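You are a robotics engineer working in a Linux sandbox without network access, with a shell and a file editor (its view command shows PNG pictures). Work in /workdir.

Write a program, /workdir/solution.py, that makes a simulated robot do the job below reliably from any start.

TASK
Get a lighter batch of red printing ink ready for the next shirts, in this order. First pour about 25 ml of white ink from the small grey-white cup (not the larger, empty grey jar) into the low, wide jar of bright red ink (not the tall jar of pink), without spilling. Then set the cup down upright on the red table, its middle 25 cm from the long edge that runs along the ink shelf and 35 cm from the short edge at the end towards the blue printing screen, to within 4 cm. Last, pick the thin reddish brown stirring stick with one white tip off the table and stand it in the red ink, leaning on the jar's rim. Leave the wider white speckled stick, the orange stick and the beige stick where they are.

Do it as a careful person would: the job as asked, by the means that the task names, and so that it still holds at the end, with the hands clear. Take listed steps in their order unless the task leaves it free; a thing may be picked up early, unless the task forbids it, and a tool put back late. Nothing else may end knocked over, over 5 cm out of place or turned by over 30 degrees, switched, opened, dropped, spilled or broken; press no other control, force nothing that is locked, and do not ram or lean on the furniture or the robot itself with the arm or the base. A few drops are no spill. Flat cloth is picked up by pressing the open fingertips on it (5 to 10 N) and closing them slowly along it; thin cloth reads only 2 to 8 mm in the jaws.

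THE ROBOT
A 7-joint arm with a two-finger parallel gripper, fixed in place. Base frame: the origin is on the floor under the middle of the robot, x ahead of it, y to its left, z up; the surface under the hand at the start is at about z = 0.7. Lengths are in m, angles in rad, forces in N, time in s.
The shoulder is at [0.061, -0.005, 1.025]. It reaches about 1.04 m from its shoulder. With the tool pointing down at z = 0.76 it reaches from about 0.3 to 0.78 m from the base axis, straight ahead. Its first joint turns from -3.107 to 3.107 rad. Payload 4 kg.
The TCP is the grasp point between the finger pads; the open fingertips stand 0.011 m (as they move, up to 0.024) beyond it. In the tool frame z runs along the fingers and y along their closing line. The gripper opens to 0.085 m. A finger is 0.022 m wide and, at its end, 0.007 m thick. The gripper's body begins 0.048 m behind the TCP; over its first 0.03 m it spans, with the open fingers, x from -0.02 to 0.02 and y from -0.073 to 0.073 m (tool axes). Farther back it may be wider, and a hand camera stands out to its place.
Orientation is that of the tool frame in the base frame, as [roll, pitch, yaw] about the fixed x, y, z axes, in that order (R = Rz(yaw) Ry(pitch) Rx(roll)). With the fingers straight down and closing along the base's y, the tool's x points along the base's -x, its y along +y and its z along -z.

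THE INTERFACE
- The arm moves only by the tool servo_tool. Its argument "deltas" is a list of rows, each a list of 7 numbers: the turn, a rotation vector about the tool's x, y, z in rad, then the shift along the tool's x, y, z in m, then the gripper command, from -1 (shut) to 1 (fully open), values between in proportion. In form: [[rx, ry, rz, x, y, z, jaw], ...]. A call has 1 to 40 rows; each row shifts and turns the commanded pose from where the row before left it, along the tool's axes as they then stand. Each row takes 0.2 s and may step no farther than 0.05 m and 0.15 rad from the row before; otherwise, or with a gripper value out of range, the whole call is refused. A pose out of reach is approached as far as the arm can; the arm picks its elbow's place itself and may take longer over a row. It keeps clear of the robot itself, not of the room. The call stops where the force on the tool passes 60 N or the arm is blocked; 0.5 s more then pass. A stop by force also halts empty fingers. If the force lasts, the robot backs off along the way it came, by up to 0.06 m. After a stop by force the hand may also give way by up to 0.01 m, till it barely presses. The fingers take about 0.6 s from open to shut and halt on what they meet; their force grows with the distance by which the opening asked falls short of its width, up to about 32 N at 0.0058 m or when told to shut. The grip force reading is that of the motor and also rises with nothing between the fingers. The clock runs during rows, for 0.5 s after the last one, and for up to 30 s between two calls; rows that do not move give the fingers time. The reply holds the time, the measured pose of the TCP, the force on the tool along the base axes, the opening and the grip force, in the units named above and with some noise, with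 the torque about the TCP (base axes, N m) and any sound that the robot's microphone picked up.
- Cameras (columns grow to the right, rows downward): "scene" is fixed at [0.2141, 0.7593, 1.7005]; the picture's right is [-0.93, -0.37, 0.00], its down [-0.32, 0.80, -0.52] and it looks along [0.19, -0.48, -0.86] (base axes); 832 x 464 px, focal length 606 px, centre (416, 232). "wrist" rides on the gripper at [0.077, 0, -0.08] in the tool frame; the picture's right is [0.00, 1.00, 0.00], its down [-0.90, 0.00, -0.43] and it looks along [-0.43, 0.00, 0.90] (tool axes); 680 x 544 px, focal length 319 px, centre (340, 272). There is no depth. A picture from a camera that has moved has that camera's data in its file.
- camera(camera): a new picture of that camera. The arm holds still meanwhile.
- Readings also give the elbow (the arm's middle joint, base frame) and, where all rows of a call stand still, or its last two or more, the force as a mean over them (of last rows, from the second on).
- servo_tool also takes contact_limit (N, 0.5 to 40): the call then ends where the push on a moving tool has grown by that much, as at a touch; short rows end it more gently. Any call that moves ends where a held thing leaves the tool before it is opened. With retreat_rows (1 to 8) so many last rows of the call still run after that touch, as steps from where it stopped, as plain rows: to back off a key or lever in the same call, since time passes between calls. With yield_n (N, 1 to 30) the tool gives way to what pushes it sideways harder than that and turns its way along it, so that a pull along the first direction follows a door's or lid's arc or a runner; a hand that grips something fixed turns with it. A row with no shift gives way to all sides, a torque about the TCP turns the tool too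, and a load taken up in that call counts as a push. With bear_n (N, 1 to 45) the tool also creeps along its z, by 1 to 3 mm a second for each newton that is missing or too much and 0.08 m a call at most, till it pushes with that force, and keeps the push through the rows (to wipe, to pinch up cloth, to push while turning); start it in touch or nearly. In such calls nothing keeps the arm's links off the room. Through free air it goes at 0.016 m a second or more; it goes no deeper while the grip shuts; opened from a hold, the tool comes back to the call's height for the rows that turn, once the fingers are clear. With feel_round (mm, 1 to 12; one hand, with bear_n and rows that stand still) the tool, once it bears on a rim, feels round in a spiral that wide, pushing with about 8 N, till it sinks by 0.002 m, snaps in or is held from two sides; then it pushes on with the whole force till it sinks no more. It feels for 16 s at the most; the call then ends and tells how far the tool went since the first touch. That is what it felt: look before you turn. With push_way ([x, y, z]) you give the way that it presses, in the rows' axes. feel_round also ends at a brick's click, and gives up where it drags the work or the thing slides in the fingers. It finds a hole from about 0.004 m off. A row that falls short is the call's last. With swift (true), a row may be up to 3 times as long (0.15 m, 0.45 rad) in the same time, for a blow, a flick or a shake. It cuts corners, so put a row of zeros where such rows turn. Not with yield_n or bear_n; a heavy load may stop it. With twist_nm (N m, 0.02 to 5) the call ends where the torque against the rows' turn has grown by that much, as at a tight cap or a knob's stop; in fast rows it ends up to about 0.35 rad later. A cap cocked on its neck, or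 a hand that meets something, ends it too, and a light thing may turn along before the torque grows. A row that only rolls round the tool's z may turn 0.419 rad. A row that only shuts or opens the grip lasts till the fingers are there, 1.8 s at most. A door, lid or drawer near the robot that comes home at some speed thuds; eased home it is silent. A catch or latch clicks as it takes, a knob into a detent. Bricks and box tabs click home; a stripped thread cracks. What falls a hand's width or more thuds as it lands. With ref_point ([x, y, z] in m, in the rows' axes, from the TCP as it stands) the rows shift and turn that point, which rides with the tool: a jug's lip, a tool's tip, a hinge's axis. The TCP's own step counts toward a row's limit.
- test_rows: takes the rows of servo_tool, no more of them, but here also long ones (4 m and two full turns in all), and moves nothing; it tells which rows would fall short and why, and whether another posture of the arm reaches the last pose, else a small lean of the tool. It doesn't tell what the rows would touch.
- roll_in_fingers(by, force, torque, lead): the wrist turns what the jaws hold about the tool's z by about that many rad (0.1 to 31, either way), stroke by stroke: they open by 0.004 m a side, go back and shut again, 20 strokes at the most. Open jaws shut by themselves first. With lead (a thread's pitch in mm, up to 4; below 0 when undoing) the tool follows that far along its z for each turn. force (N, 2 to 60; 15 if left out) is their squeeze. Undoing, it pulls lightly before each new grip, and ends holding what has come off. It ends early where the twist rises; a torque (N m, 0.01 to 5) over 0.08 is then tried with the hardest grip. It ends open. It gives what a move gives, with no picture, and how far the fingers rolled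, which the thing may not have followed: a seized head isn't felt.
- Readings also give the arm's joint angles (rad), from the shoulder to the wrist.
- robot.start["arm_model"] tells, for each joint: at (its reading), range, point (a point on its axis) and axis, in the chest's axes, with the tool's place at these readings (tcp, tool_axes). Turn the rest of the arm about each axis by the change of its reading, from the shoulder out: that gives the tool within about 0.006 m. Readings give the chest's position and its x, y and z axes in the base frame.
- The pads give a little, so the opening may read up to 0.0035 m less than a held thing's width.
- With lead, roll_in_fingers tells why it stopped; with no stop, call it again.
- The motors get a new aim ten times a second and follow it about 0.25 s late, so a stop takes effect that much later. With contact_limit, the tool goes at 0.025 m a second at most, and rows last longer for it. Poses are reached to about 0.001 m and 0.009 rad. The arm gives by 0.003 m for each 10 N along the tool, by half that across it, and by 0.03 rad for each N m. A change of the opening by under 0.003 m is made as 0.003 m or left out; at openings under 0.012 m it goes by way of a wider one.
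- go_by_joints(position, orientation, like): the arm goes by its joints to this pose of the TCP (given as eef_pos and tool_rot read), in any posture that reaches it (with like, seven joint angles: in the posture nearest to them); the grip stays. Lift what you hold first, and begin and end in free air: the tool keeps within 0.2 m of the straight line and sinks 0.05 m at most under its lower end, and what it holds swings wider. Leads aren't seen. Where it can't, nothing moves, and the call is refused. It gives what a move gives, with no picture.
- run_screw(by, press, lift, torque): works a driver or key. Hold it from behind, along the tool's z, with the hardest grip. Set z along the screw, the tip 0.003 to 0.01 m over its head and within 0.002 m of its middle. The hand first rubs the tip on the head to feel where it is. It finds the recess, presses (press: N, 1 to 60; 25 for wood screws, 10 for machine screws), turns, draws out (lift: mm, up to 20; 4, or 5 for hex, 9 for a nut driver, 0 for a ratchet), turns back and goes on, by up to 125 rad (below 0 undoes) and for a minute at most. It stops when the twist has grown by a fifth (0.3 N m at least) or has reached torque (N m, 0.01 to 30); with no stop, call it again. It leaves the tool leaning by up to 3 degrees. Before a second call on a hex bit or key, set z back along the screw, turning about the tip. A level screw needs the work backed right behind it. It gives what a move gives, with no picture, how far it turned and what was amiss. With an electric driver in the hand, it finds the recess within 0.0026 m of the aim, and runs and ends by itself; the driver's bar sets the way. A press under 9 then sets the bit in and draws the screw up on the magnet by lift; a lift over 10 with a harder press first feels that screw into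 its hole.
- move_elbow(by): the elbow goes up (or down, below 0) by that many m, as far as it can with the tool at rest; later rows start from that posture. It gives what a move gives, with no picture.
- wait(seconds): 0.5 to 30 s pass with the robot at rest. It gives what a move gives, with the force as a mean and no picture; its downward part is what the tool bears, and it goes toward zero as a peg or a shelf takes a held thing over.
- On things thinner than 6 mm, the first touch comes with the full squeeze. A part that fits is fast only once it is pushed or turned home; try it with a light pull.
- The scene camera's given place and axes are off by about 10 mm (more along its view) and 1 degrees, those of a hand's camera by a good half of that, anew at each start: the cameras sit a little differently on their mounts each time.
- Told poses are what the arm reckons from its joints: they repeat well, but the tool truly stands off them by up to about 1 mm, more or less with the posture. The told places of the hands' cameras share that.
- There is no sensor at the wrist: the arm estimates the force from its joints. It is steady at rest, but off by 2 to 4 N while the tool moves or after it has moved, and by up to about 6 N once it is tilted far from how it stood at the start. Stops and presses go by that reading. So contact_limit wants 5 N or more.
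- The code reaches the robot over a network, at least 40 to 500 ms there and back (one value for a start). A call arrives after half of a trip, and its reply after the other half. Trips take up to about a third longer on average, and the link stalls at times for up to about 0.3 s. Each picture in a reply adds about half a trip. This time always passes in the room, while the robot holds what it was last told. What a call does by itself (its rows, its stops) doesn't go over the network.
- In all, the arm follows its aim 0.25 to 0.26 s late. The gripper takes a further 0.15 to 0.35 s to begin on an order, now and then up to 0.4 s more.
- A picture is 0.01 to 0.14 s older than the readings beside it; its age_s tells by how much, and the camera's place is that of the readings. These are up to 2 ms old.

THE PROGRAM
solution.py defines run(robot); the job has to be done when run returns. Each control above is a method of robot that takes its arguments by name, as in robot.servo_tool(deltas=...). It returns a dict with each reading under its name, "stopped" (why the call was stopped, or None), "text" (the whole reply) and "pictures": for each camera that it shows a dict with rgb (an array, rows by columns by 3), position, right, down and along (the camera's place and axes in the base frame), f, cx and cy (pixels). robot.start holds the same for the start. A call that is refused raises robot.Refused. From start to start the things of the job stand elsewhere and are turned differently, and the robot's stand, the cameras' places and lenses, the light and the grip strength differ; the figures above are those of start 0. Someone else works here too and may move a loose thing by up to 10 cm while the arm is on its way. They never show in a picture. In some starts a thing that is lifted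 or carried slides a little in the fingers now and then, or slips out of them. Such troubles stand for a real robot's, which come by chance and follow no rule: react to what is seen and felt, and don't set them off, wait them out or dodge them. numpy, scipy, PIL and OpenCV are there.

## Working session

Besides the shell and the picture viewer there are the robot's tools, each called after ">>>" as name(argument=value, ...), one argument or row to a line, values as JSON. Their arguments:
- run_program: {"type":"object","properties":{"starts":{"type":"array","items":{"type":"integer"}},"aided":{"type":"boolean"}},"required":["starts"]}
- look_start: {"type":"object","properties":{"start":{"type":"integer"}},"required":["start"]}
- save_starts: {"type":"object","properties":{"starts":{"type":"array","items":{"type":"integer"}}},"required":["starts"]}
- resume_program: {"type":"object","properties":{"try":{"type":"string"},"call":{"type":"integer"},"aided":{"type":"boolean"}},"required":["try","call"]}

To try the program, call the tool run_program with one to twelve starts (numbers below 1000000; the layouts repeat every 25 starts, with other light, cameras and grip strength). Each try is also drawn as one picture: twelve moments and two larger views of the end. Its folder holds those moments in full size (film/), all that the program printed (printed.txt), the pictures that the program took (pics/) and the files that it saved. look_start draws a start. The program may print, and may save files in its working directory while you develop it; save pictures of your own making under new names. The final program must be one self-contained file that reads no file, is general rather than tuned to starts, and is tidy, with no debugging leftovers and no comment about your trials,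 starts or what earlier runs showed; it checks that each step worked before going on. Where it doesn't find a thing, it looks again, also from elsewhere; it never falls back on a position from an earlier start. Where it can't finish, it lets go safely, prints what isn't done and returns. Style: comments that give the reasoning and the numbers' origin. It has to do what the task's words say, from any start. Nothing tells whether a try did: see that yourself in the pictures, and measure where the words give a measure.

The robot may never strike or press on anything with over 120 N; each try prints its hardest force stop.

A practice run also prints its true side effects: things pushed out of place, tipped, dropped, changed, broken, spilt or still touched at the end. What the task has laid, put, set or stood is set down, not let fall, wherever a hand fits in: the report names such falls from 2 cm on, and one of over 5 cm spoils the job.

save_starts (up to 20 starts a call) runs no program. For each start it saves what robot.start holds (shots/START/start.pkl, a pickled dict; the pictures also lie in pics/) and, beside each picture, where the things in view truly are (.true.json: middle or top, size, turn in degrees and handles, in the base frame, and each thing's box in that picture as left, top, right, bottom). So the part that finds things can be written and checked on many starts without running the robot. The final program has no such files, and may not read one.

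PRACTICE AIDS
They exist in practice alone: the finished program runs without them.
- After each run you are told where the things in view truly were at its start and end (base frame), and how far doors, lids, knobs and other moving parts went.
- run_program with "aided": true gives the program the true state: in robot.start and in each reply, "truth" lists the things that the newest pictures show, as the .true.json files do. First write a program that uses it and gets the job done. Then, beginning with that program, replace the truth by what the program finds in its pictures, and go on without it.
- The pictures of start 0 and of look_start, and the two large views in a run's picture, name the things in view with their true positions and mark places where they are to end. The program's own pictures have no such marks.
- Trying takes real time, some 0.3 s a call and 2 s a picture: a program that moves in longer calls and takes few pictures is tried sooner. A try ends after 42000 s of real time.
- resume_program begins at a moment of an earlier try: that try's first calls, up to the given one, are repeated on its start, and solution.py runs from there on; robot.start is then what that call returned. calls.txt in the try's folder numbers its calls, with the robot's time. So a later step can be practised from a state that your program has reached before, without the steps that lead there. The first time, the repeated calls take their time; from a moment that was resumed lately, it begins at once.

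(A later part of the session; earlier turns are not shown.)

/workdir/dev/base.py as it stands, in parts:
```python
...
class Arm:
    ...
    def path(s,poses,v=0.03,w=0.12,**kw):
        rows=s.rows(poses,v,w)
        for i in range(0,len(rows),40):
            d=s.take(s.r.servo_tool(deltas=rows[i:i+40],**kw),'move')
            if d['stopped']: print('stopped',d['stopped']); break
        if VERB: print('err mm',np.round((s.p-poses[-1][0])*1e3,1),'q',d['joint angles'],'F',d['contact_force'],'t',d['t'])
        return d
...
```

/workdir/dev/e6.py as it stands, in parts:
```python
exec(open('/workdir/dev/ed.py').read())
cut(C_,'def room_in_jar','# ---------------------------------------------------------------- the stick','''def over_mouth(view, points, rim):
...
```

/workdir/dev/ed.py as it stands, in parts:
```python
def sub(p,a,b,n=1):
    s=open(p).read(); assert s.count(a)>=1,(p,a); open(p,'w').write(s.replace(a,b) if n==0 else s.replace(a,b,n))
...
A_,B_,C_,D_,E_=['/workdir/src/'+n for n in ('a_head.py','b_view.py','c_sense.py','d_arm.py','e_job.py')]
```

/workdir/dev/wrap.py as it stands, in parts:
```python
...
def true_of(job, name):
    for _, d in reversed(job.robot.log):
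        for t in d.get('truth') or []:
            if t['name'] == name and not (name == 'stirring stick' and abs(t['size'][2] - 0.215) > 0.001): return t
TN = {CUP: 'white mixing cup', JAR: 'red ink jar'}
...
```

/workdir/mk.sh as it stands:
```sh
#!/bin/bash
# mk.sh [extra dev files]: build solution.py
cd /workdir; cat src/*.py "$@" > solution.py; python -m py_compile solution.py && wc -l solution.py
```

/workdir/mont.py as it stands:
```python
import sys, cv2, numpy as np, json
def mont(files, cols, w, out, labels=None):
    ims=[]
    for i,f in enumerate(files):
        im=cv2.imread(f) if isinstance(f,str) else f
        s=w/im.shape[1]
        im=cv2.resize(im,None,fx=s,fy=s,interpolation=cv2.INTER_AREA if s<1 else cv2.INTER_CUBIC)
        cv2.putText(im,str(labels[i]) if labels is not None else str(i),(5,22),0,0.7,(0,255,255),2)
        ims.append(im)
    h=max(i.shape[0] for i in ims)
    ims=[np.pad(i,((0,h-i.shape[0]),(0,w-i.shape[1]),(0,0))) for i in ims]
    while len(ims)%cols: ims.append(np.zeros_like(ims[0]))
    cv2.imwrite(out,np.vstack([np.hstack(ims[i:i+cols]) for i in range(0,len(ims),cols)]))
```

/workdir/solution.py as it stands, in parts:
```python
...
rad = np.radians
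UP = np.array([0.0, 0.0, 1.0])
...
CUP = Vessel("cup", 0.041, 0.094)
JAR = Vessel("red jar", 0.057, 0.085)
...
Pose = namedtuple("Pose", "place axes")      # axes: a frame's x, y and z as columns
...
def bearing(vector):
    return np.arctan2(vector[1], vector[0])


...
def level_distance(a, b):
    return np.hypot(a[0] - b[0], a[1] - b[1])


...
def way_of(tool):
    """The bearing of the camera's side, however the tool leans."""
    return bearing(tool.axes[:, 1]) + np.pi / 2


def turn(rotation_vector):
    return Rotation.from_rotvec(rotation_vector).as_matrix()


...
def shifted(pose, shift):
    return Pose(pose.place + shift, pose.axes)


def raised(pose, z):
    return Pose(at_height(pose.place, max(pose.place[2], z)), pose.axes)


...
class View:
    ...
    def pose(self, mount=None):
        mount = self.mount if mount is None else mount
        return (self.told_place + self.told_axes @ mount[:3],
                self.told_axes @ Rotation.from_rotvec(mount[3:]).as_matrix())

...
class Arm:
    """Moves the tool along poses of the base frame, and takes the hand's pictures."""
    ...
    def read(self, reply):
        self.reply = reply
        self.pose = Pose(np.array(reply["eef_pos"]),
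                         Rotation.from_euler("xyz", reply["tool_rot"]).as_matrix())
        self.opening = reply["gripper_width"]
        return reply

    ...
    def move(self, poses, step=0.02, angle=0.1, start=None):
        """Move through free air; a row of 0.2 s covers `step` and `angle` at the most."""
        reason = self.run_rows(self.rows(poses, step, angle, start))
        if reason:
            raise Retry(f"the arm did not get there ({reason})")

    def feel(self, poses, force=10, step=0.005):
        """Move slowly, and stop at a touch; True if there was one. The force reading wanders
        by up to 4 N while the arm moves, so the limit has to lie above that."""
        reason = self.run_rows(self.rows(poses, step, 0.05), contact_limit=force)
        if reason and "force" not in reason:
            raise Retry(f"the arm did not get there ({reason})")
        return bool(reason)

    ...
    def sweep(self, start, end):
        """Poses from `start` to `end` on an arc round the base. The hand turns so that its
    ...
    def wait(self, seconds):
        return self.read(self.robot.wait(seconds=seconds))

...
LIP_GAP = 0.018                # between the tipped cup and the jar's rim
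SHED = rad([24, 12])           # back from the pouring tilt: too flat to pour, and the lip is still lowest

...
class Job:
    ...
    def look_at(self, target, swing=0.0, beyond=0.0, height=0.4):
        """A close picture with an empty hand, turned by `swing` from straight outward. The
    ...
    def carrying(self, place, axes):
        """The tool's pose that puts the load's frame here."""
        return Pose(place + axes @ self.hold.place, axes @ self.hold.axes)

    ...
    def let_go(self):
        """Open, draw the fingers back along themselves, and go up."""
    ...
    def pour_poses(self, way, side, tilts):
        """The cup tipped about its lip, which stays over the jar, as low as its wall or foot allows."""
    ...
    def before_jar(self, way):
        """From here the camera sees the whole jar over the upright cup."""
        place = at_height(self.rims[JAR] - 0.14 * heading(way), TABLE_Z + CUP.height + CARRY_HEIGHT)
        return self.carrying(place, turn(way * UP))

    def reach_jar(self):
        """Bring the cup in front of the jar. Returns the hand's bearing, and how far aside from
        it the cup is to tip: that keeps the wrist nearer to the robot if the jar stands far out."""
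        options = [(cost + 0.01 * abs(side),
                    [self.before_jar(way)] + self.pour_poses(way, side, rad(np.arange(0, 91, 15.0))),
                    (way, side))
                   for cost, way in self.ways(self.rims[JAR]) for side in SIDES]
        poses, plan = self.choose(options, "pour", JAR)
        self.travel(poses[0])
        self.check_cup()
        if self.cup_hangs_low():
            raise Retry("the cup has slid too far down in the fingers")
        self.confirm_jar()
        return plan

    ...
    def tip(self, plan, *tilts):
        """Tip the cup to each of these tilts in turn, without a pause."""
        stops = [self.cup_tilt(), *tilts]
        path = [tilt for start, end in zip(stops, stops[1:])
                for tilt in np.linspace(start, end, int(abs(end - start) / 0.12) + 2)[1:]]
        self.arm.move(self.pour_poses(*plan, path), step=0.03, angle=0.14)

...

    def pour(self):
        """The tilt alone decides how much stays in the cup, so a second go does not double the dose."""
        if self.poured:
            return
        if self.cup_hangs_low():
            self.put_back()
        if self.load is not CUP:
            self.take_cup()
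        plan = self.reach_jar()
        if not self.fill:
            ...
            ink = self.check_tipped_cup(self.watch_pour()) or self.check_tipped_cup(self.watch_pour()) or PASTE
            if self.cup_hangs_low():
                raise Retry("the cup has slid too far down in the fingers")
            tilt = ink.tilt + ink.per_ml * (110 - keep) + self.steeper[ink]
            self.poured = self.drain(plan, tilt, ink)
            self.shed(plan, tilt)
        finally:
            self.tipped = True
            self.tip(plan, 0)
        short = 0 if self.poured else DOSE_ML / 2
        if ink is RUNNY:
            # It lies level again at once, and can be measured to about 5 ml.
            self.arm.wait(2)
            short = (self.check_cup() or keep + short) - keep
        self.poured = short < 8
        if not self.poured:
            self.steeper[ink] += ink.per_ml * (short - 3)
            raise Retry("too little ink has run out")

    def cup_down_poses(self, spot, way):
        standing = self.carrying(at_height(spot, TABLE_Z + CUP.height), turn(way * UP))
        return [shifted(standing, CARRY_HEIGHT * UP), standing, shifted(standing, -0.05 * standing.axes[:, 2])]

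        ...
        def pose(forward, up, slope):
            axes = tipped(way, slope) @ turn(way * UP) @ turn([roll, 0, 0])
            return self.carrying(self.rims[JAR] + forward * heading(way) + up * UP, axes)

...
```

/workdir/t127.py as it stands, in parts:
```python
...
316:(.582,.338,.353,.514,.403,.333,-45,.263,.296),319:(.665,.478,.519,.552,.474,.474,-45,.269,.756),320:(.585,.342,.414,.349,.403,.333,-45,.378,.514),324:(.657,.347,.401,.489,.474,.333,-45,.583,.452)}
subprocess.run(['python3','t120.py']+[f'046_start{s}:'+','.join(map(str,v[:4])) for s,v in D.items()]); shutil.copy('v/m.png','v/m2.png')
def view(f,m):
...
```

View /workdir/runs/046_start316/film.png

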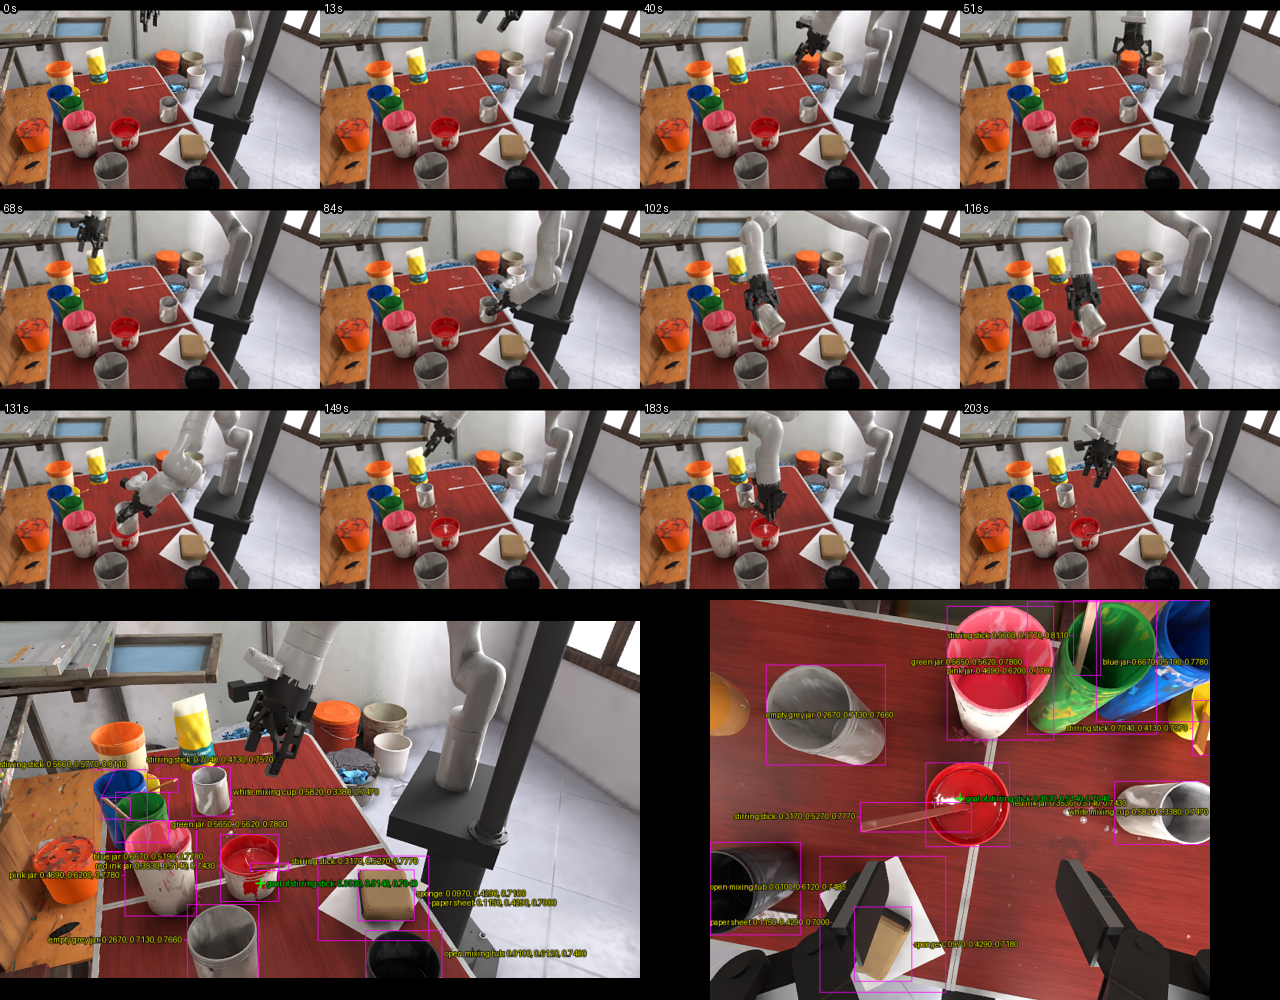

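```bash
cd /workdir && cat dev/ed.py && python3 - <<'EOF'
exec(open('dev/ed.py').read())
sub(E_, '''    def reach_jar(self):
''', '''    def over_jar(self, way):
        """The upright cup's whole foot is over the jar's mouth."""
        return self.carrying(self.rims[JAR] + (CUP.height + LIP_GAP) * UP, turn(way * UP))

    def reach_jar(self):
''')
sub(E_, '''        options = [(cost + 0.01 * abs(side),
                    [self.before_jar(way)] + self.pour_poses(way, side, rad(np.arange(0, 91, 15.0))),
                    (way, side))
''', '''        tilts = rad(np.arange(0, 91, 15.0))
        options = [(cost + 0.01 * abs(side),
                    [self.before_jar(way), self.over_jar(way), *self.pour_poses(way, side, tilts)], (way, side))
''')
sub(E_, '''    def pour(self):
''', '''    def drip_off(self, way):
        """The rest runs down once the cup is upright. Bobbing it for 8 s drops that into the jar."""
        over = self.over_jar(way)
        self.arm.move([shifted(over, 0.015 * UP), over] * 19)

    def pour(self):
''')
sub(E_, '''            self.tip(plan, 0)
        short =''', '''            self.tip(plan, 0)
        self.drip_off(plan[0])
        short =''')
sub(E_, "too flat to pour, and the lip is still lowest", "no more pours out, and drops still fall in the jar")
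EOF
cat > dev/x_bob.py <<'EOF'

CASES = [dict(jar=[0.353, 0.514, 0.785], spot=[0.582, 0.338]), dict(jar=[0.447, 0.422, 0.785], spot=[0.583, 0.338]), dict(jar=[0.499, 0.359, 0.785], spot=[0.652, 0.269])]
def _run(robot):
    job = Job.__new__(Job); arm = job.arm = Arm.__new__(Arm); job.robot = arm.robot = robot
    arm.jaw = -1; arm.mount = np.zeros(6); arm.read(robot.start); arm.shoulder = np.array([0.061, 0, 1.025]); arm.hand_length = 0.3
    job.load = CUP; job.views = []; job.tipped = True
    c = min(CASES, key=lambda c: level_distance(c['jar'], arm.pose.place))
    job.rims = {JAR: np.array(c['jar'])}
    way = way_of(arm.pose)
    job.hold = Pose(np.array([0.4, 0.7, -21.3]) / 1e3, turn(-way * UP) @ arm.pose.axes)
    print('way', np.degrees(way), arm.pose.place, c)
    snap = lambda: robot.camera(camera='scene')
    job.drip_off(way); snap(); print(arm.reply['t'], true_of(job, TN[CUP]))
    spot = np.array([*c['spot'], 0.7]); w = bearing(spot)
    above, standing, _ = job.cup_down_poses(spot, w)
    arm.move(arm.sweep(raised(arm.pose, 0.89), raised(above, 0.89)) + [above])
    arm.move([shifted(standing, 0.02 * UP)], step=0.015)
    arm.feel([shifted(standing, 0.01 * UP), shifted(standing, -0.012 * UP)], 6, 0.003)
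    job.let_go(); arm.wait(3)
    job.look_at(job.rims[JAR]); snap()
EOF
./mk.sh dev/wrap.py dev/x_bob.py && python3 -c "import ast;ast.parse(open('solution.py').read())"
```

```text
def sub(p,a,b,n=1):
    s=open(p).read(); assert s.count(a)>=1,(p,a); open(p,'w').write(s.replace(a,b) if n==0 else s.replace(a,b,n))
def cut(p,a,b,new):
    s=open(p).read(); i=s.index(a); j=s.index(b,i) if b else len(s); open(p,'w').write(s[:i]+new+s[j:])
A_,B_,C_,D_,E_=['/workdir/src/'+n for n in ('a_head.py','b_view.py','c_sense.py','d_arm.py','e_job.py')]
1589 solution.py
```

>>> resume_program(
  try="046_start316",
  call=68,
  aided=true,
)

```text
start 316: the program ran to its end; ended at 164 s after 15 calls; force stops 0; side effects: none; picture: runs/049_start316/film.png
truly, at the start (base frame, m): white mixing cup middle [0.263, 0.296, 0.747], turned -152.0 degrees; red ink jar middle [0.353, 0.513, 0.743], turned 63.0 degrees; folding table top [0.403, 0.333, 0.7], turned -45.0 degrees; stirring stick middle [0.475, 0.108, 0.702], turned -45.0 degrees; oil pouch middle [0.739, 0.198, 0.802], turned -45.0 degrees
truly, at the end (base frame, m): white mixing cup middle [0.584, 0.34, 0.747], turned -105.0 degrees; red ink jar middle [0.353, 0.514, 0.743], turned 63.0 degrees; folding table top [0.403, 0.333, 0.7], turned -45.0 degrees; stirring stick middle [0.475, 0.108, 0.702], turned -45.0 degrees; red jar top [0.353, 0.514, 0.704], turned 63.0 degrees; pink jar middle [0.469, 0.62, 0.778], turned -45.0 degrees; stirring stick middle [0.566, 0.577, 0.811], turned 179.0 degrees; green jar middle [0.565, 0.562, 0.78], turned -45.0 degrees; empty grey jar middle [0.267, 0.713, 0.766], turned -45.0 degrees; sponge middle [0.097, 0.429, 0.718]; paper sheet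 middle [0.115, 0.429, 0.7], its own corners [[0.026, 0.349, 0.7], [0.176, 0.326, 0.7], [0.205, 0.509, 0.7], [0.055, 0.533, 0.7]], 100% lying open; blue jar middle [0.667, 0.519, 0.778], turned -45.0 degrees; open mixing tub middle [0.01, 0.612, 0.748], turned -45.0 degrees; stirring stick middle [0.704, 0.413, 0.757], turned -86.0 degrees
way -5.083524383022781 [0.3261 0.5265 0.8749] {'jar': [0.353, 0.514, 0.785], 'spot': [0.582, 0.338]}
139.5 {'name': 'white mixing cup', 'centre': [0.357, 0.514, 0.849], 'size': [0.08, 0.08, 0.094], 'yaw': -140.0, 'tilt': 1, 'foot_top_z': [0.802, 0.897]}
end at 163.6 calls 16 low elbow 1.279
```

```bash
cd /workdir; ls runs/049*/pics
```

```text
090_scene.json
090_scene.png
104_wrist.json
104_wrist.png
105_scene.json
105_scene.png
```

```bash
cd /workdir && ls runs | tail -4 && ./mk.sh && diff solution.py dev/clean_046.py; uptime
```

```text
046_start324
047_start312
048_start312
049_start316
1480 solution.py
853c853
< SHED = rad([24, 12])           # back from the pouring tilt: no more pours out, and drops still fall in the jar
---
> SHED = rad([24, 12])           # back from the pouring tilt: too flat to pour, and the lip is still lowest
1196,1199d1195
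<     def over_jar(self, way):
<         """The upright cup's whole foot is over the jar's mouth."""
<         return self.carrying(self.rims[JAR] + (CUP.height + LIP_GAP) * UP, turn(way * UP))
< 
1203d1198
<         tilts = rad(np.arange(0, 91, 15.0))
1205c1200,1201
<                     [self.before_jar(way), self.over_jar(way), *self.pour_poses(way, side, tilts)], (way, side))
---
>                     [self.before_jar(way)] + self.pour_poses(way, side, rad(np.arange(0, 91, 15.0))),
>                     (way, side))
1276,1280d1271
<     def drip_off(self, way):
<         """The rest runs down once the cup is upright. Bobbing it for 8 s drops that into the jar."""
<         over = self.over_jar(way)
<         self.arm.move([shifted(over, 0.015 * UP), over] * 19)
< 
1304d1294
<         self.drip_off(plan[0])
 00:52:20 up 17:11,  0 users,  load average: 0.00, 0.00, 0.00
```

View /workdir/runs/049_start316/pics/104_wrist.png

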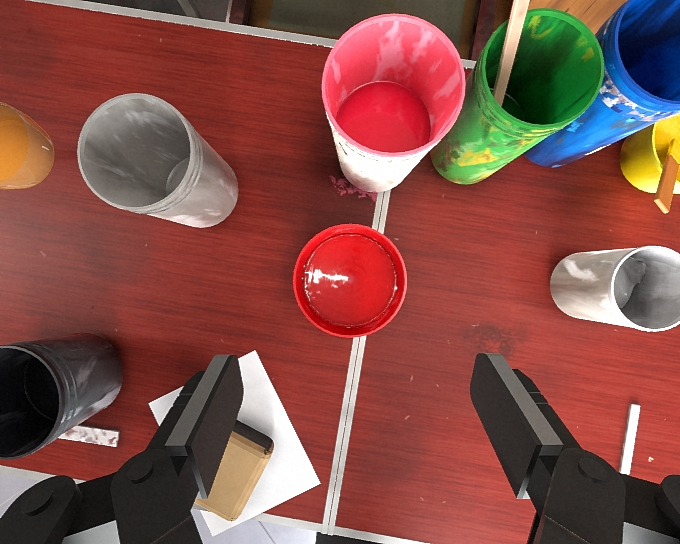

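```bash
cd /workdir && for f in $(grep -l runny runs/0[34]*/trace.txt); do echo "== $f"; grep -E "check_cup:|drain:" $f | sed -E 's/^.*(\[[0-9.]+\] (check_cup|drain))/\1/' | sed -E "s/'hold', \[[^]]*\], //; s/, 'w'.*//" | tr '\n' ' '; echo; done 2>/dev/null | cut -c1-600
```

```text
== runs/033_start53/trace.txt
[96.0] check_cup: ('ml', 137.5 [99.6] check_cup: ('ml', 137.3 [103.5] check_cup: ('ml', 135.9 [120.5] drain: (True, 'aim', 76.69, 'fill', 135.9) [140.9] check_cup: ('ml', None 
== runs/033_start54/trace.txt
[81.8] check_cup: ('ml', 139.7 [84.8] check_cup: ('ml', 138.4 [89.4] check_cup: ('ml', 140.2 [105.1] drain: (True, 'aim', 76.12, 'fill', 138.4) [123.9] check_cup: ('ml', None 
== runs/033_start76/trace.txt
[90.0] check_cup: ('ml', 139.7 [93.7] check_cup: ('ml', 139.8 [98.8] check_cup: ('ml', 135.5 [115.8] drain: (True, 'aim', 70.72, 'fill', 135.5) [139.1] check_cup: ('ml', 112.7 [139.1] check_cup: ('ml', 112.7 
== runs/033_start77/trace.txt
[89.5] check_cup: ('ml', 127.4 [93.1] check_cup: ('ml', 127.0 [96.0] check_cup: ('ml', 127.2 [113.3] drain: (True, 'aim', 78.71, 'fill', 127.0) [134.4] check_cup: ('ml', None 
== runs/033_start80/trace.txt
[94.3] check_cup: ('ml', 117.5 [97.9] check_cup: ('ml', 117.5 [100.5] check_cup: ('ml', 118.0 [117.2] drain: (True, 'aim', 80.87, 'fill', 117.5) [137.6] check_cup: ('ml', None 
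== runs/033_start81/trace.txt
[92.7] check_cup: ('ml', 115.4 [96.3] check_cup: ('ml', 115.8 [101.8] check_cup: ('ml', 114.5 [118.5] drain: (True, 'aim', 74.28, 'fill', 114.5) [141.9] check_cup: ('ml', None [141.9] check_cup: ('ml', None 
== runs/033_start82/trace.txt
[84.7] check_cup: ('ml', 120.8 [87.9] check_cup: ('ml', 121.5 [90.2] check_cup: ('ml', 121.5 [106.7] drain: (True, 'aim', 80.13, 'fill', 120.8) [127.1] check_cup: ('ml', None 
== runs/033_start84/trace.txt
[89.1] check_cup: ('ml', 123.2 [92.6] check_cup: ('ml', 123.9 [96.8] check_cup: ('ml', 124.1 [114.5] drain: (True, 'aim', 79.58, 'fill', 123.2) [136.1] check_cup: ('ml', None 
== runs/033_start85/trace.txt
[90.2] check_cup: ('ml', 132.3 [93.8] check_cup: ('ml', 132.0 [99.2] check_cup: ('ml', 131.3 [118.6] drain: (True, 'aim', 77.75, 'fill', 131.3) [139.7] check_cup: ('ml', None 
== runs/033_start86/trace.txt
[224.2] check_cup: ('ml', 136.4 [259.2] check_cup: ('ml', None [263.0] check_cup: ('ml', 145.3 [265.9] check_cup: ('ml', 144.9 [283.3] drain: (True, 'aim', 76.58, 'fill', 136.4) [304.7] check_cup: ('ml', None 
== runs/034_start211/trace.txt
[83.2] check_cup: ('ml', 152.2 [124.3] check_cup: ('ml', 148.2 [127.3] check_cup: ('ml', 148.1 [135.6] check_cup: ('ml', 149.8 [150.9] drain: (True, 'aim', 68.28, 'fill', 148.1) [171.8] check_cup: ('ml', None [175.2] check_cup: ('ml', None [177.6] check_cup: ('ml', None 
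== runs/040_start22/trace.txt
[82.3] check_cup: ('ml', 126.7 [85.5] check_cup: ('ml', 127.0 [87.4] check_cup: ('ml', 126.9 [103.6] drain: (True, 'aim', 71.91, 'fill', 126.7) [124.8] check_cup: ('ml', 104.1 [124.8] check_cup: ('ml', 103.9 
== runs/044_start16/trace.txt
[129.0] drain: (True, 'aim', 74.1, 'fill', 146.7) 
== runs/045_start215/trace.txt
[88.1] check_cup: ('ml', 119.0 [91.6] check_cup: ('ml', 119.6 [95.3] check_cup: ('ml', 124.9 [110.7] drain: (True, 'aim', 73.22, 'fill', 119.0) [133.8] check_cup: ('ml', 97.9 [133.8] check_cup: ('ml', 98.0 
== runs/045_start222/trace.txt
[90.9] check_cup: ('ml', 119.4 [94.4] check_cup: ('ml', 119.6 [96.9] check_cup: ('ml', 119.0 [112.1] drain: (True, 'aim', 73.22, 'fill', 119.0) [135.2] check_cup: ('ml', 98.3 [135.2] check_cup: ('ml', 98.3 
```

```bash
cd /workdir && sed -n 1188,1218p solution.py && sed -n 1266,1320p solution.py && awk 'length>120' solution.py | wc -l && python3 -c "import solution" && grep -nEi "trial|start [0-9]|earlier run|debug|open\(|pickle|truth" solution.py
```

```text
            poses.append(self.carrying(lip - CUP.radius * tip @ towards, tip @ turn(way * UP)))
        return poses

    def before_jar(self, way):
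        """From here the camera sees the whole jar over the upright cup."""
        place = at_height(self.rims[JAR] - 0.14 * heading(way), TABLE_Z + CUP.height + CARRY_HEIGHT)
        return self.carrying(place, turn(way * UP))

    def over_jar(self, way):
        """The upright cup's whole foot is over the jar's mouth."""
        return self.carrying(self.rims[JAR] + (CUP.height + LIP_GAP) * UP, turn(way * UP))

    def reach_jar(self):
        """Bring the cup in front of the jar. Returns the hand's bearing, and how far aside from
        it the cup is to tip: that keeps the wrist nearer to the robot if the jar stands far out."""
        tilts = rad(np.arange(0, 91, 15.0))
        options = [(cost + 0.01 * abs(side),
                    [self.before_jar(way), self.over_jar(way), *self.pour_poses(way, side, tilts)], (way, side))
                   for cost, way in self.ways(self.rims[JAR]) for side in SIDES]
        poses, plan = self.choose(options, "pour", JAR)
        self.travel(poses[0])
        self.check_cup()
        if self.cup_hangs_low():
            raise Retry("the cup has slid too far down in the fingers")
        self.confirm_jar()
        return plan

    def cup_tilt(self):
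        return np.arccos(min(self.load_pose().axes[2, 2], 1))

    def tip(self, plan, *tilts):
                break
        return flowed > DRAIN_TIME / 2

    def shed(self, plan, tilt):
        """A few ml cling to the outside of the lip, and would creep down to the cup's foot and on
        to the table. A paste flows only while it is kept moving, so they are rocked off over the jar."""
        for _ in range(4):
            self.tip(plan, *np.tile(tilt - SHED, 4))
            self.watch_pour()

    def drip_off(self, way):
        """The rest runs down once the cup is upright. Bobbing it for 8 s drops that into the jar."""
        over = self.over_jar(way)
        self.arm.move([shifted(over, 0.015 * UP), over] * 19)

    def pour(self):
        """The tilt alone decides how much stays in the cup, so a second go does not double the dose."""
        if self.poured:
            return
        if self.cup_hangs_low():
            self.put_back()
        if self.load is not CUP:
            self.take_cup()
        plan = self.reach_jar()
        if not self.fill:
            raise Retry("the white ink's level cannot be made out")
        keep = self.fill - DOSE_ML
        try:
            self.tip(plan, LOOK_TILT)
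            ink = self.check_tipped_cup(self.watch_pour()) or self.check_tipped_cup(self.watch_pour()) or PASTE
            if self.cup_hangs_low():
                raise Retry("the cup has slid too far down in the fingers")
            tilt = ink.tilt + ink.per_ml * (110 - keep) + self.steeper[ink]
            self.poured = self.drain(plan, tilt, ink)
            self.shed(plan, tilt)
        finally:
            self.tipped = True
            self.tip(plan, 0)
        self.drip_off(plan[0])
        short = 0 if self.poured else DOSE_ML / 2
        if ink is RUNNY:
            # It lies level again at once, and can be measured to about 5 ml.
            self.arm.wait(2)
            short = (self.check_cup() or keep + short) - keep
        self.poured = short < 8
        if not self.poured:
            self.steeper[ink] += ink.per_ml * (short - 3)
            raise Retry("too little ink has run out")

    def cup_down_poses(self, spot, way):
        standing = self.carrying(at_height(spot, TABLE_Z + CUP.height), turn(way * UP))
        return [shifted(standing, CARRY_HEIGHT * UP), standing, shifted(standing, -0.05 * standing.axes[:, 2])]

    def cup_stands_on_spot(self):
        self.locate(CUP)
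0
450:        trial = middle + shift @ free
451:        return np.linalg.norm((view.cast(pixels, trial[2]) - trial)[:, :2], axis=1) - radius
```

```bash
cd /workdir && python3 - <<'EOF'
exec(open('dev/ed.py').read())
sub(E_, '''        tilts = rad(np.arange(0, 91, 15.0))
        options = [(cost + 0.01 * abs(side),
                    [self.before_jar(way), self.over_jar(way), *self.pour_poses(way, side, tilts)], (way, side))
''', '''        def path(way, side):
            upright, *tipping = self.pour_poses(way, side, rad(np.arange(0, 91, 15.0)))
            return [self.before_jar(way), upright, self.over_jar(way), upright, *tipping]

        options = [(cost + 0.01 * abs(side), path(way, side), (way, side))
''')
EOF
./mk.sh && python3 -c "import solution" && python3 -m pyflakes solution.py 2>/dev/null; cp solution.py dev/clean_050.py; diff solution.py dev/clean_046.py
```

```text
1482 solution.py
853c853
< SHED = rad([24, 12])           # back from the pouring tilt: no more pours out, and drops still fall in the jar
---
> SHED = rad([24, 12])           # back from the pouring tilt: too flat to pour, and the lip is still lowest
1196,1199d1195
<     def over_jar(self, way):
<         """The upright cup's whole foot is over the jar's mouth."""
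<         return self.carrying(self.rims[JAR] + (CUP.height + LIP_GAP) * UP, turn(way * UP))
< 
1203,1207c1199,1201
<         def path(way, side):
<             upright, *tipping = self.pour_poses(way, side, rad(np.arange(0, 91, 15.0)))
<             return [self.before_jar(way), upright, self.over_jar(way), upright, *tipping]
< 
<         options = [(cost + 0.01 * abs(side), path(way, side), (way, side))
---
>         options = [(cost + 0.01 * abs(side),
>                     [self.before_jar(way)] + self.pour_poses(way, side, rad(np.arange(0, 91, 15.0))),
>                     (way, side))
1278,1282d1271
<     def drip_off(self, way):
<         """The rest runs down once the cup is upright. Bobbing it for 8 s drops that into the jar."""
<         over = self.over_jar(way)
<         self.arm.move([shifted(over, 0.015 * UP), over] * 19)
< 
1306d1294
<         self.drip_off(plan[0])
```

>>> run_program(
  starts=[400,402,404,406,407,409,411,413,417,422],
)

```text
start 400: the program ran to its end; ended at 266 s after 145 calls; force stops 0; side effects: none; picture: runs/050_start400/film.png
truly, at the start (base frame, m): white mixing cup middle [0.32, 0.491, 0.747], turned 142.0 degrees; red ink jar middle [0.453, 0.38, 0.743], turned 81.0 degrees; folding table top [0.474, 0.262, 0.7], turned -45.0 degrees; stirring stick middle [0.546, 0.037, 0.702], turned -45.0 degrees; red jar top [0.453, 0.38, 0.704], turned 81.0 degrees; sponge middle [0.168, 0.358, 0.718]; paper sheet middle [0.186, 0.359, 0.7], its own corners [[0.096, 0.279, 0.7], [0.246, 0.255, 0.7], [0.276, 0.438, 0.7], [0.125, 0.462, 0.7]], 100% lying open; pink jar middle [0.54, 0.549, 0.778], turned -45.0 degrees; empty grey jar middle [0.338, 0.642, 0.766], turned -45.0 degrees
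truly, at the end (base frame, m): white mixing cup middle [0.663, 0.28, 0.747], turned 138.0 degrees; red ink jar middle [0.452, 0.38, 0.743], turned 81.0 degrees; folding table top [0.474, 0.262, 0.7], turned -45.0 degrees; stirring stick middle [0.416, 0.392, 0.776], turned -112.0 degrees; red jar top [0.452, 0.38, 0.704], turned 81.0 degrees; pink jar middle [0.54, 0.549, 0.778], turned -45.0 degrees; stirring stick middle [0.637, 0.506, 0.811], turned 179.0 degrees; green jar middle [0.636, 0.491, 0.78], turned -45.0 degrees; sponge middle [0.168, 0.358, 0.718]; paper sheet middle [0.186, 0.359, 0.7], its own corners [[0.096, 0.279, 0.7], [0.246, 0.255, 0.7], [0.276, 0.438, 0.7], [0.125, 0.462, 0.7]], 100% lying open; empty grey jar middle [0.338, 0.642, 0.766], turned -45.0 degrees; blue jar middle [0.738, 0.448, 0.778], turned -45.0 degrees; stirring stick middle [0.775, 0.342, 0.757], turned -86.0 degrees
Setback: the stick is not where it was.
Setback: the arm did not get there (stopped in row 5: the held thing left the tool; the commanded pose is now the measured one).

start 402: the program ran to its end; ended at 207 s after 115 calls; force stops 0; side effects: none; picture: runs/050_start402/film.png
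truly, at the start (base frame, m): white mixing cup middle [0.414, 0.419, 0.747], turned 52.0 degrees; red ink jar middle [0.624, 0.405, 0.743], turned -70.0 degrees; folding table top [0.58, 0.297, 0.7], turned -45.0 degrees; stirring stick middle [0.652, 0.073, 0.702], turned -45.0 degrees; red jar top [0.624, 0.405, 0.704], turned -70.0 degrees
truly, at the end (base frame, m): white mixing cup middle [0.763, 0.305, 0.747], turned 37.0 degrees; red ink jar middle [0.624, 0.405, 0.743], turned -70.0 degrees; folding table top [0.58, 0.297, 0.7], turned -45.0 degrees; stirring stick middle [0.589, 0.422, 0.777], turned -119.0 degrees; red jar top [0.624, 0.405, 0.704], turned -70.0 degrees; stirring stick middle [0.743, 0.542, 0.811], turned 179.0 degrees; green jar middle [0.742, 0.526, 0.78], turned -45.0 degrees; pink jar middle [0.646, 0.584, 0.778], turned -45.0 degrees; blue jar middle [0.843, 0.483, 0.778], turned -45.0 degrees; stirring stick middle [0.881, 0.378, 0.757], turned -86.0 degrees; empty grey jar middle [0.444, 0.678, 0.766], turned -45.0 degrees; paper sheet middle [0.292, 0.394, 0.7], its own corners [[0.202, 0.314, 0.7], [0.352, 0.29, 0.7], [0.381, 0.474, 0.7], [0.231, 0.498, 0.7]], 100% lying open; sponge middle [0.274, 0.394, 0.718]; yellow mixing cup middle [0.924, 0.382, 0.729], turned -45.0 degrees; oil pouch middle [0.915, 0.163, 0.802], turned -45.0 degrees

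start 404: the program ran to its end; ended at 195 s after 113 calls; force stops 0; side effects: none; picture: runs/050_start404/film.png
truly, at the start (base frame, m): white mixing cup middle [0.565, 0.543, 0.747], turned 36.0 degrees; red ink jar middle [0.68, 0.412, 0.743], turned 73.0 degrees; folding table top [0.615, 0.333, 0.7], turned -45.0 degrees; stirring stick middle [0.688, 0.108, 0.702], turned -45.0 degrees; red jar top [0.68, 0.412, 0.704], turned 73.0 degrees
truly, at the end (base frame, m): white mixing cup middle [0.807, 0.338, 0.747], turned -2.0 degrees; red ink jar middle [0.68, 0.411, 0.743], turned 73.0 degrees; folding table top [0.615, 0.333, 0.7], turned -45.0 degrees; stirring stick middle [0.657, 0.441, 0.776], turned -149.0 degrees; red jar top [0.68, 0.411, 0.704], turned 73.0 degrees; stirring stick middle [0.778, 0.577, 0.811], turned 179.0 degrees; green jar middle [0.778, 0.562, 0.78], turned -45.0 degrees; pink jar middle [0.681, 0.62, 0.778], turned -45.0 degrees; blue jar middle [0.879, 0.519, 0.778], turned -45.0 degrees; stirring stick middle [0.916, 0.413, 0.757], turned -86.0 degrees; yellow mixing cup middle [0.959, 0.417, 0.729], turned -45.0 degrees; oil pouch middle [0.951, 0.198, 0.802], turned -45.0 degrees; empty grey jar middle [0.479, 0.713, 0.766], turned -45.0 degrees; paper sheet middle [0.327, 0.429, 0.7], its own corners [[0.238, 0.349, 0.7], [0.388, 0.326, 0.7], [0.417, 0.509, 0.7], [0.267, 0.533, 0.7]], 100% lying open; sponge middle [0.309, 0.429, 0.718]

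start 406: the program ran to its end; ended at 234 s after 113 calls; force stops 0; side effects: none; picture: runs/050_start406/film.png
truly, at the start (base frame, m): white mixing cup middle [0.592, 0.132, 0.747], turned -8.0 degrees; red ink jar middle [0.498, -0.067, 0.743], turned 147.0 degrees; folding table top [0.47, -0.1, 0.7], turned -90.0 degrees; stirring stick middle [0.362, -0.31, 0.702], turned -90.0 degrees; red jar top [0.498, -0.067, 0.704], turned 147.0 degrees; oil pouch middle [0.612, -0.433, 0.802], turned -90.0 degrees; stirring stick middle [0.74, -0.256, 0.757], turned -131.0 degrees
truly, at the end (base frame, m): white mixing cup middle [0.599, -0.219, 0.747], turned -62.0 degrees; red ink jar middle [0.498, -0.067, 0.743], turned 147.0 degrees; folding table top [0.47, -0.1, 0.7], turned -90.0 degrees; stirring stick middle [0.46, -0.063, 0.776], turned -100.0 degrees; red jar top [0.498, -0.067, 0.704], turned 147.0 degrees; stirring stick middle [0.758, -0.043, 0.811], turned 134.0 degrees; pink jar middle [0.72, 0.056, 0.778], turned -90.0 degrees; green jar middle [0.747, -0.053, 0.78], turned -90.0 degrees; sponge middle [0.322, 0.185, 0.718]; paper sheet middle [0.335, 0.172, 0.7], its own corners [[0.215, 0.179, 0.7], [0.304, 0.056, 0.7], [0.455, 0.165, 0.7], [0.366, 0.288, 0.7]], 100% lying open; blue jar middle [0.788, -0.155, 0.778], turned -90.0 degrees; stirring stick middle [0.74, -0.256, 0.757], turned -131.0 degrees; empty grey jar middle [0.643, 0.265, 0.766], turned -90.0 degrees
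truly, parts that move: sprayer trigger turns from 0 (shut) to 20 (open) degrees: -0 at the start, -0 to -0 on the way, -0 at the end

start 407: the program ran to its end; ended at 216 s after 109 calls; force stops 0; side effects: none; picture: runs/050_start407/film.png
truly, at the start (base frame, m): white mixing cup middle [0.345, 0.389, 0.747], turned 46.0 degrees; red ink jar middle [0.524, 0.346, 0.743], turned 64.0 degrees; folding table top [0.474, 0.262, 0.7], turned -45.0 degrees; stirring stick middle [0.546, 0.037, 0.702], turned -45.0 degrees; sponge middle [0.168, 0.358, 0.718]; paper sheet middle [0.186, 0.359, 0.7], its own corners [[0.096, 0.279, 0.7], [0.246, 0.255, 0.7], [0.276, 0.438, 0.7], [0.125, 0.462, 0.7]], 100% lying open; open mixing tub middle [0.081, 0.541, 0.748], turned -45.0 degrees; empty grey jar middle [0.338, 0.642, 0.766], turned -45.0 degrees; flat stick middle [-0.003, 0.517, 0.702], turned 46.0 degrees
truly, at the end (base frame, m): white mixing cup middle [0.662, 0.268, 0.747], turned 59.0 degrees; red ink jar middle [0.524, 0.346, 0.743], turned 64.0 degrees; folding table top [0.474, 0.262, 0.7], turned -45.0 degrees; stirring stick middle [0.493, 0.368, 0.776], turned -128.0 degrees; red jar top [0.524, 0.346, 0.704], turned 64.0 degrees; stirring stick middle [0.637, 0.506, 0.811], turned 179.0 degrees; green jar middle [0.636, 0.491, 0.78], turned -45.0 degrees; pink jar middle [0.54, 0.549, 0.778], turned -45.0 degrees; blue jar middle [0.738, 0.448, 0.778], turned -45.0 degrees; stirring stick middle [0.775, 0.342, 0.757], turned -86.0 degrees; yellow mixing cup middle [0.818, 0.346, 0.729], turned -45.0 degrees; empty grey jar middle [0.338, 0.642, 0.766], turned -45.0 degrees; paper sheet middle [0.186, 0.359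, 0.7], its own corners [[0.096, 0.279, 0.7], [0.246, 0.255, 0.7], [0.276, 0.438, 0.7], [0.125, 0.462, 0.7]], 100% lying open; sponge middle [0.168, 0.358, 0.718]; oil pouch middle [0.809, 0.127, 0.802], turned -45.0 degrees

start 409: the program ran to its end; ended at 216 s after 110 calls; force stops 0; side effects: none; picture: runs/050_start409/film.png
truly, at the start (base frame, m): white mixing cup middle [0.346, 0.564, 0.747], turned -133.0 degrees; red ink jar middle [0.423, 0.457, 0.743], turned -147.0 degrees; folding table top [0.368, 0.368, 0.7], turned -45.0 degrees; stirring stick middle [0.44, 0.143, 0.702], turned -45.0 degrees; sponge middle [0.061, 0.465, 0.718]; paper sheet middle [0.08, 0.465, 0.7], its own corners [[-0.01, 0.385, 0.7], [0.14, 0.361, 0.7], [0.169, 0.545, 0.7], [0.019, 0.568, 0.7]], 100% lying open
truly, at the end (base frame, m): white mixing cup middle [0.561, 0.376, 0.747], turned -92.0 degrees; red ink jar middle [0.423, 0.457, 0.743], turned -147.0 degrees; folding table top [0.368, 0.368, 0.7], turned -45.0 degrees; stirring stick middle [0.388, 0.471, 0.776], turned -109.0 degrees; red jar top [0.423, 0.457, 0.704], turned -147.0 degrees; stirring stick middle [0.531, 0.612, 0.811], turned 179.0 degrees; green jar middle [0.53, 0.597, 0.78], turned -45.0 degrees; pink jar middle [0.434, 0.655, 0.778], turned -45.0 degrees; blue jar middle [0.631, 0.554, 0.778], turned -45.0 degrees; stirring stick middle [0.669, 0.448, 0.757], turned -86.0 degrees; yellow mixing cup middle [0.712, 0.452, 0.729], turned -45.0 degrees; oil pouch middle [0.703, 0.233, 0.802], turned -45.0 degrees; empty grey jar middle [0.232, 0.748, 0.766], turned -45.0 degrees; paper sheet middle [0.08, 0.465, 0.7], its own corners [[-0.01, 0.385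, 0.7], [0.14, 0.361, 0.7], [0.169, 0.545, 0.7], [0.019, 0.568, 0.7]], 100% lying open; sponge middle [0.061, 0.465, 0.718]

start 411: the program ran to its end; ended at 209 s after 111 calls; force stops 0; side effects: none; picture: runs/050_start411/film.png
truly, at the start (base frame, m): white mixing cup middle [0.322, 0.401, 0.747], turned -42.0 degrees; red ink jar middle [0.551, 0.419, 0.743], turned -83.0 degrees; folding table top [0.474, 0.332, 0.7], turned -45.0 degrees; stirring stick middle [0.546, 0.108, 0.702], turned -45.0 degrees; red jar top [0.551, 0.419, 0.704], turned -83.0 degrees; sponge middle [0.168, 0.429, 0.718]; paper sheet middle [0.186, 0.429, 0.7], its own corners [[0.096, 0.349, 0.7], [0.246, 0.325, 0.7], [0.276, 0.509, 0.7], [0.125, 0.533, 0.7]], 100% lying open; open mixing tub middle [0.081, 0.612, 0.748], turned -45.0 degrees; empty grey jar middle [0.338, 0.713, 0.766], turned -45.0 degrees; pink jar middle [0.54, 0.619, 0.778], turned -45.0 degrees
truly, at the end (base frame, m): white mixing cup middle [0.654, 0.343, 0.747], turned 43.0 degrees; red ink jar middle [0.551, 0.419, 0.743], turned -83.0 degrees; folding table top [0.474, 0.332, 0.7], turned -45.0 degrees; stirring stick middle [0.57, 0.387, 0.776], turned 26.0 degrees; red jar top [0.551, 0.419, 0.704], turned -83.0 degrees; stirring stick middle [0.637, 0.577, 0.811], turned 179.0 degrees; green jar middle [0.636, 0.561, 0.78], turned -45.0 degrees; pink jar middle [0.54, 0.619, 0.778], turned -45.0 degrees; blue jar middle [0.738, 0.518, 0.778], turned -45.0 degrees; stirring stick middle [0.775, 0.413, 0.757], turned -86.0 degrees; yellow mixing cup middle [0.818, 0.416, 0.729], turned -45.0 degrees; oil pouch middle [0.809, 0.197, 0.802], turned -45.0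 degrees; empty grey jar middle [0.338, 0.713, 0.766], turned -45.0 degrees; paper sheet middle [0.186, 0.429, 0.7], its own corners [[0.096, 0.349, 0.7], [0.246, 0.325, 0.7], [0.276, 0.509, 0.7], [0.125, 0.533, 0.7]], 100% lying open

start 413: the program ran to its end; ended at 239 s after 138 calls; force stops 0; side effects: none; picture: runs/050_start413/film.png
truly, at the start (base frame, m): white mixing cup middle [0.265, 0.705, 0.747], turned 54.0 degrees; red ink jar middle [0.517, 0.572, 0.743], turned 76.0 degrees; folding table top [0.474, 0.474, 0.7], turned -45.0 degrees; stirring stick middle [0.546, 0.249, 0.702], turned -45.0 degrees
truly, at the end (base frame, m): white mixing cup middle [0.656, 0.481, 0.747], turned 21.0 degrees; red ink jar middle [0.517, 0.572, 0.743], turned 76.0 degrees; folding table top [0.474, 0.474, 0.7], turned -45.0 degrees; stirring stick middle [0.486, 0.592, 0.776], turned -122.0 degrees; red jar top [0.517, 0.572, 0.704], turned 76.0 degrees; stirring stick middle [0.637, 0.719, 0.811], turned 179.0 degrees; green jar middle [0.636, 0.703, 0.78], turned -45.0 degrees; pink jar middle [0.54, 0.761, 0.778], turned -45.0 degrees; blue jar middle [0.737, 0.66, 0.778], turned -45.0 degrees; stirring stick middle [0.775, 0.554, 0.757], turned -86.0 degrees; empty grey jar middle [0.338, 0.854, 0.766], turned -45.0 degrees; yellow mixing cup middle [0.818, 0.558, 0.729], turned -45.0 degrees; paper sheet middle [0.186, 0.571, 0.7], its own corners [[0.096, 0.491, 0.7], [0.246, 0.467, 0.7], [0.275, 0.651, 0.7], [0.125, 0.674, 0.7]], 100% lying open; sponge middle [0.167, 0.571, 0.718]; oil pouch middle [0.809, 0.339, 0.802], turned -45.0 degrees
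truly, parts that move: sprayer trigger turns from 0 (shut) to 20 (open) degrees: -0 at the start, -0 to -0 on the way, -0 at the end
Setback: the cup has slid too far down in the fingers.

start 417: the program ran to its end; ended at 245 s after 107 calls; force stops 0; side effects: none; picture: runs/050_start417/film.png
truly, at the start (base frame, m): white mixing cup middle [0.244, 0.554, 0.747], turned 30.0 degrees; red ink jar middle [0.437, 0.44, 0.743], turned -145.0 degrees; folding table top [0.368, 0.368, 0.7], turned -45.0 degrees; stirring stick middle [0.44, 0.143, 0.702], turned -45.0 degrees; red jar top [0.437, 0.44, 0.704], turned -145.0 degrees; stirring stick middle [0.531, 0.613, 0.811], turned 179.0 degrees; oil pouch middle [0.703, 0.233, 0.802], turned -45.0 degrees; green jar middle [0.53, 0.597, 0.78], turned -45.0 degrees; sponge middle [0.061, 0.465, 0.718]; paper sheet middle [0.08, 0.465, 0.7], its own corners [[-0.01, 0.385, 0.7], [0.14, 0.361, 0.7], [0.169, 0.545, 0.7], [0.019, 0.568, 0.7]], 100% lying open
truly, at the end (base frame, m): white mixing cup middle [0.56, 0.371, 0.747], turned 87.0 degrees; red ink jar middle [0.437, 0.44, 0.743], turned -145.0 degrees; folding table top [0.368, 0.368, 0.7], turned -45.0 degrees; stirring stick middle [0.459, 0.41, 0.776], turned 36.0 degrees; red jar top [0.437, 0.44, 0.704], turned -145.0 degrees; stirring stick middle [0.531, 0.613, 0.811], turned 179.0 degrees; green jar middle [0.53, 0.597, 0.78], turned -45.0 degrees; pink jar middle [0.434, 0.655, 0.778], turned -45.0 degrees; blue jar middle [0.631, 0.554, 0.778], turned -45.0 degrees; stirring stick middle [0.669, 0.448, 0.757], turned -86.0 degrees; oil pouch middle [0.703, 0.233, 0.802], turned -45.0 degrees; yellow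 mixing cup middle [0.712, 0.452, 0.729], turned -45.0 degrees; paper sheet middle [0.08, 0.465, 0.7], its own corners [[-0.01, 0.385, 0.7], [0.14, 0.361, 0.7], [0.169, 0.545, 0.7], [0.019, 0.568, 0.7]], 100% lying open; empty grey jar middle [0.232, 0.748, 0.766], turned -45.0 degrees; sponge middle [0.061, 0.465, 0.718]

start 422: the program ran to its end; ended at 193 s after 113 calls; force stops 0; side effects: none; picture: runs/050_start422/film.png
truly, at the start (base frame, m): white mixing cup middle [0.321, 0.405, 0.747], turned -59.0 degrees; red ink jar middle [0.51, 0.398, 0.743], turned -135.0 degrees; folding table top [0.509, 0.368, 0.7], turned -45.0 degrees; stirring stick middle [0.582, 0.143, 0.702], turned -45.0 degrees; sponge middle [0.203, 0.465, 0.718]; paper sheet middle [0.221, 0.465, 0.7], its own corners [[0.132, 0.385, 0.7], [0.282, 0.361, 0.7], [0.311, 0.545, 0.7], [0.161, 0.568, 0.7]], 100% lying open; open mixing tub middle [0.116, 0.647, 0.748], turned -45.0 degrees
truly, at the end (base frame, m): white mixing cup middle [0.691, 0.372, 0.747], turned -43.0 degrees; red ink jar middle [0.51, 0.398, 0.743], turned -135.0 degrees; folding table top [0.509, 0.368, 0.7], turned -45.0 degrees; stirring stick middle [0.486, 0.428, 0.776], turned -141.0 degrees; red jar top [0.51, 0.398, 0.704], turned -135.0 degrees; stirring stick middle [0.672, 0.613, 0.811], turned 179.0 degrees; green jar middle [0.672, 0.597, 0.78], turned -45.0 degrees; pink jar middle [0.575, 0.655, 0.778], turned -45.0 degrees; sponge middle [0.203, 0.465, 0.718]; paper sheet middle [0.221, 0.465, 0.7], its own corners [[0.132, 0.385, 0.7], [0.282, 0.361, 0.7], [0.311, 0.545, 0.7], [0.161, 0.568, 0.7]], 100% lying open; blue jar middle [0.773, 0.554, 0.778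], turned -45.0 degrees; stirring stick middle [0.81, 0.448, 0.757], turned -86.0 degrees; oil pouch middle [0.845, 0.233, 0.802], turned -45.0 degrees
```

```bash
cd /workdir && python3 - <<'EOF'
s=open('t127.py').read()
i=s.index('D={'); j=s.index('subprocess.run')
D='''D={400:(.663,.28,.453,.38,.474,.262,-45,.32,.491),402:(.763,.305,.624,.405,.58,.297,-45,.414,.419),404:(.807,.338,.68,.412,.615,.333,-45,.565,.543),
406:(.599,-.219,.498,-.067,.47,-.1,-90,.592,.132),407:(.662,.268,.524,.346,.474,.262,-45,.345,.389),409:(.561,.376,.423,.457,.368,.368,-45,.346,.564),
411:(.654,.343,.551,.419,.474,.332,-45,.322,.401),413:(.656,.481,.517,.572,.474,.474,-45,.265,.705),417:(.56,.371,.437,.44,.368,.368,-45,.244,.554),422:(.691,.372,.51,.398,.509,.368,-45,.321,.405)}
'''
open('t130.py','w').write((s[:i]+D+s[j:]).replace('046_','050_'))
EOF
python3 t130.py
```

```text
400 miss 11 change [90, 91, 41, 31, 26, 26]
402 miss 8 change [147, 96, 58, 41, 33, 39, 34]
404 miss 2 change [112, 59, 163, 38, 29, 30, 20]
406 miss 16 change [40, 0, 47, 68, 41, 26, 20]
407 miss 3 change [107, 61, 40, 27, 19]
409 miss 2 change [83, 48, 39, 27, 13]
411 miss 12 change [232, 68, 36, 30, 25, 21]
413 miss 9 change [119, 170, 59, 35, 31, 23]
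417 miss 4 change [117, 70, 47, 22]
422 miss 9 change [88, 51, 40, 34, 18, 27, 18]
```

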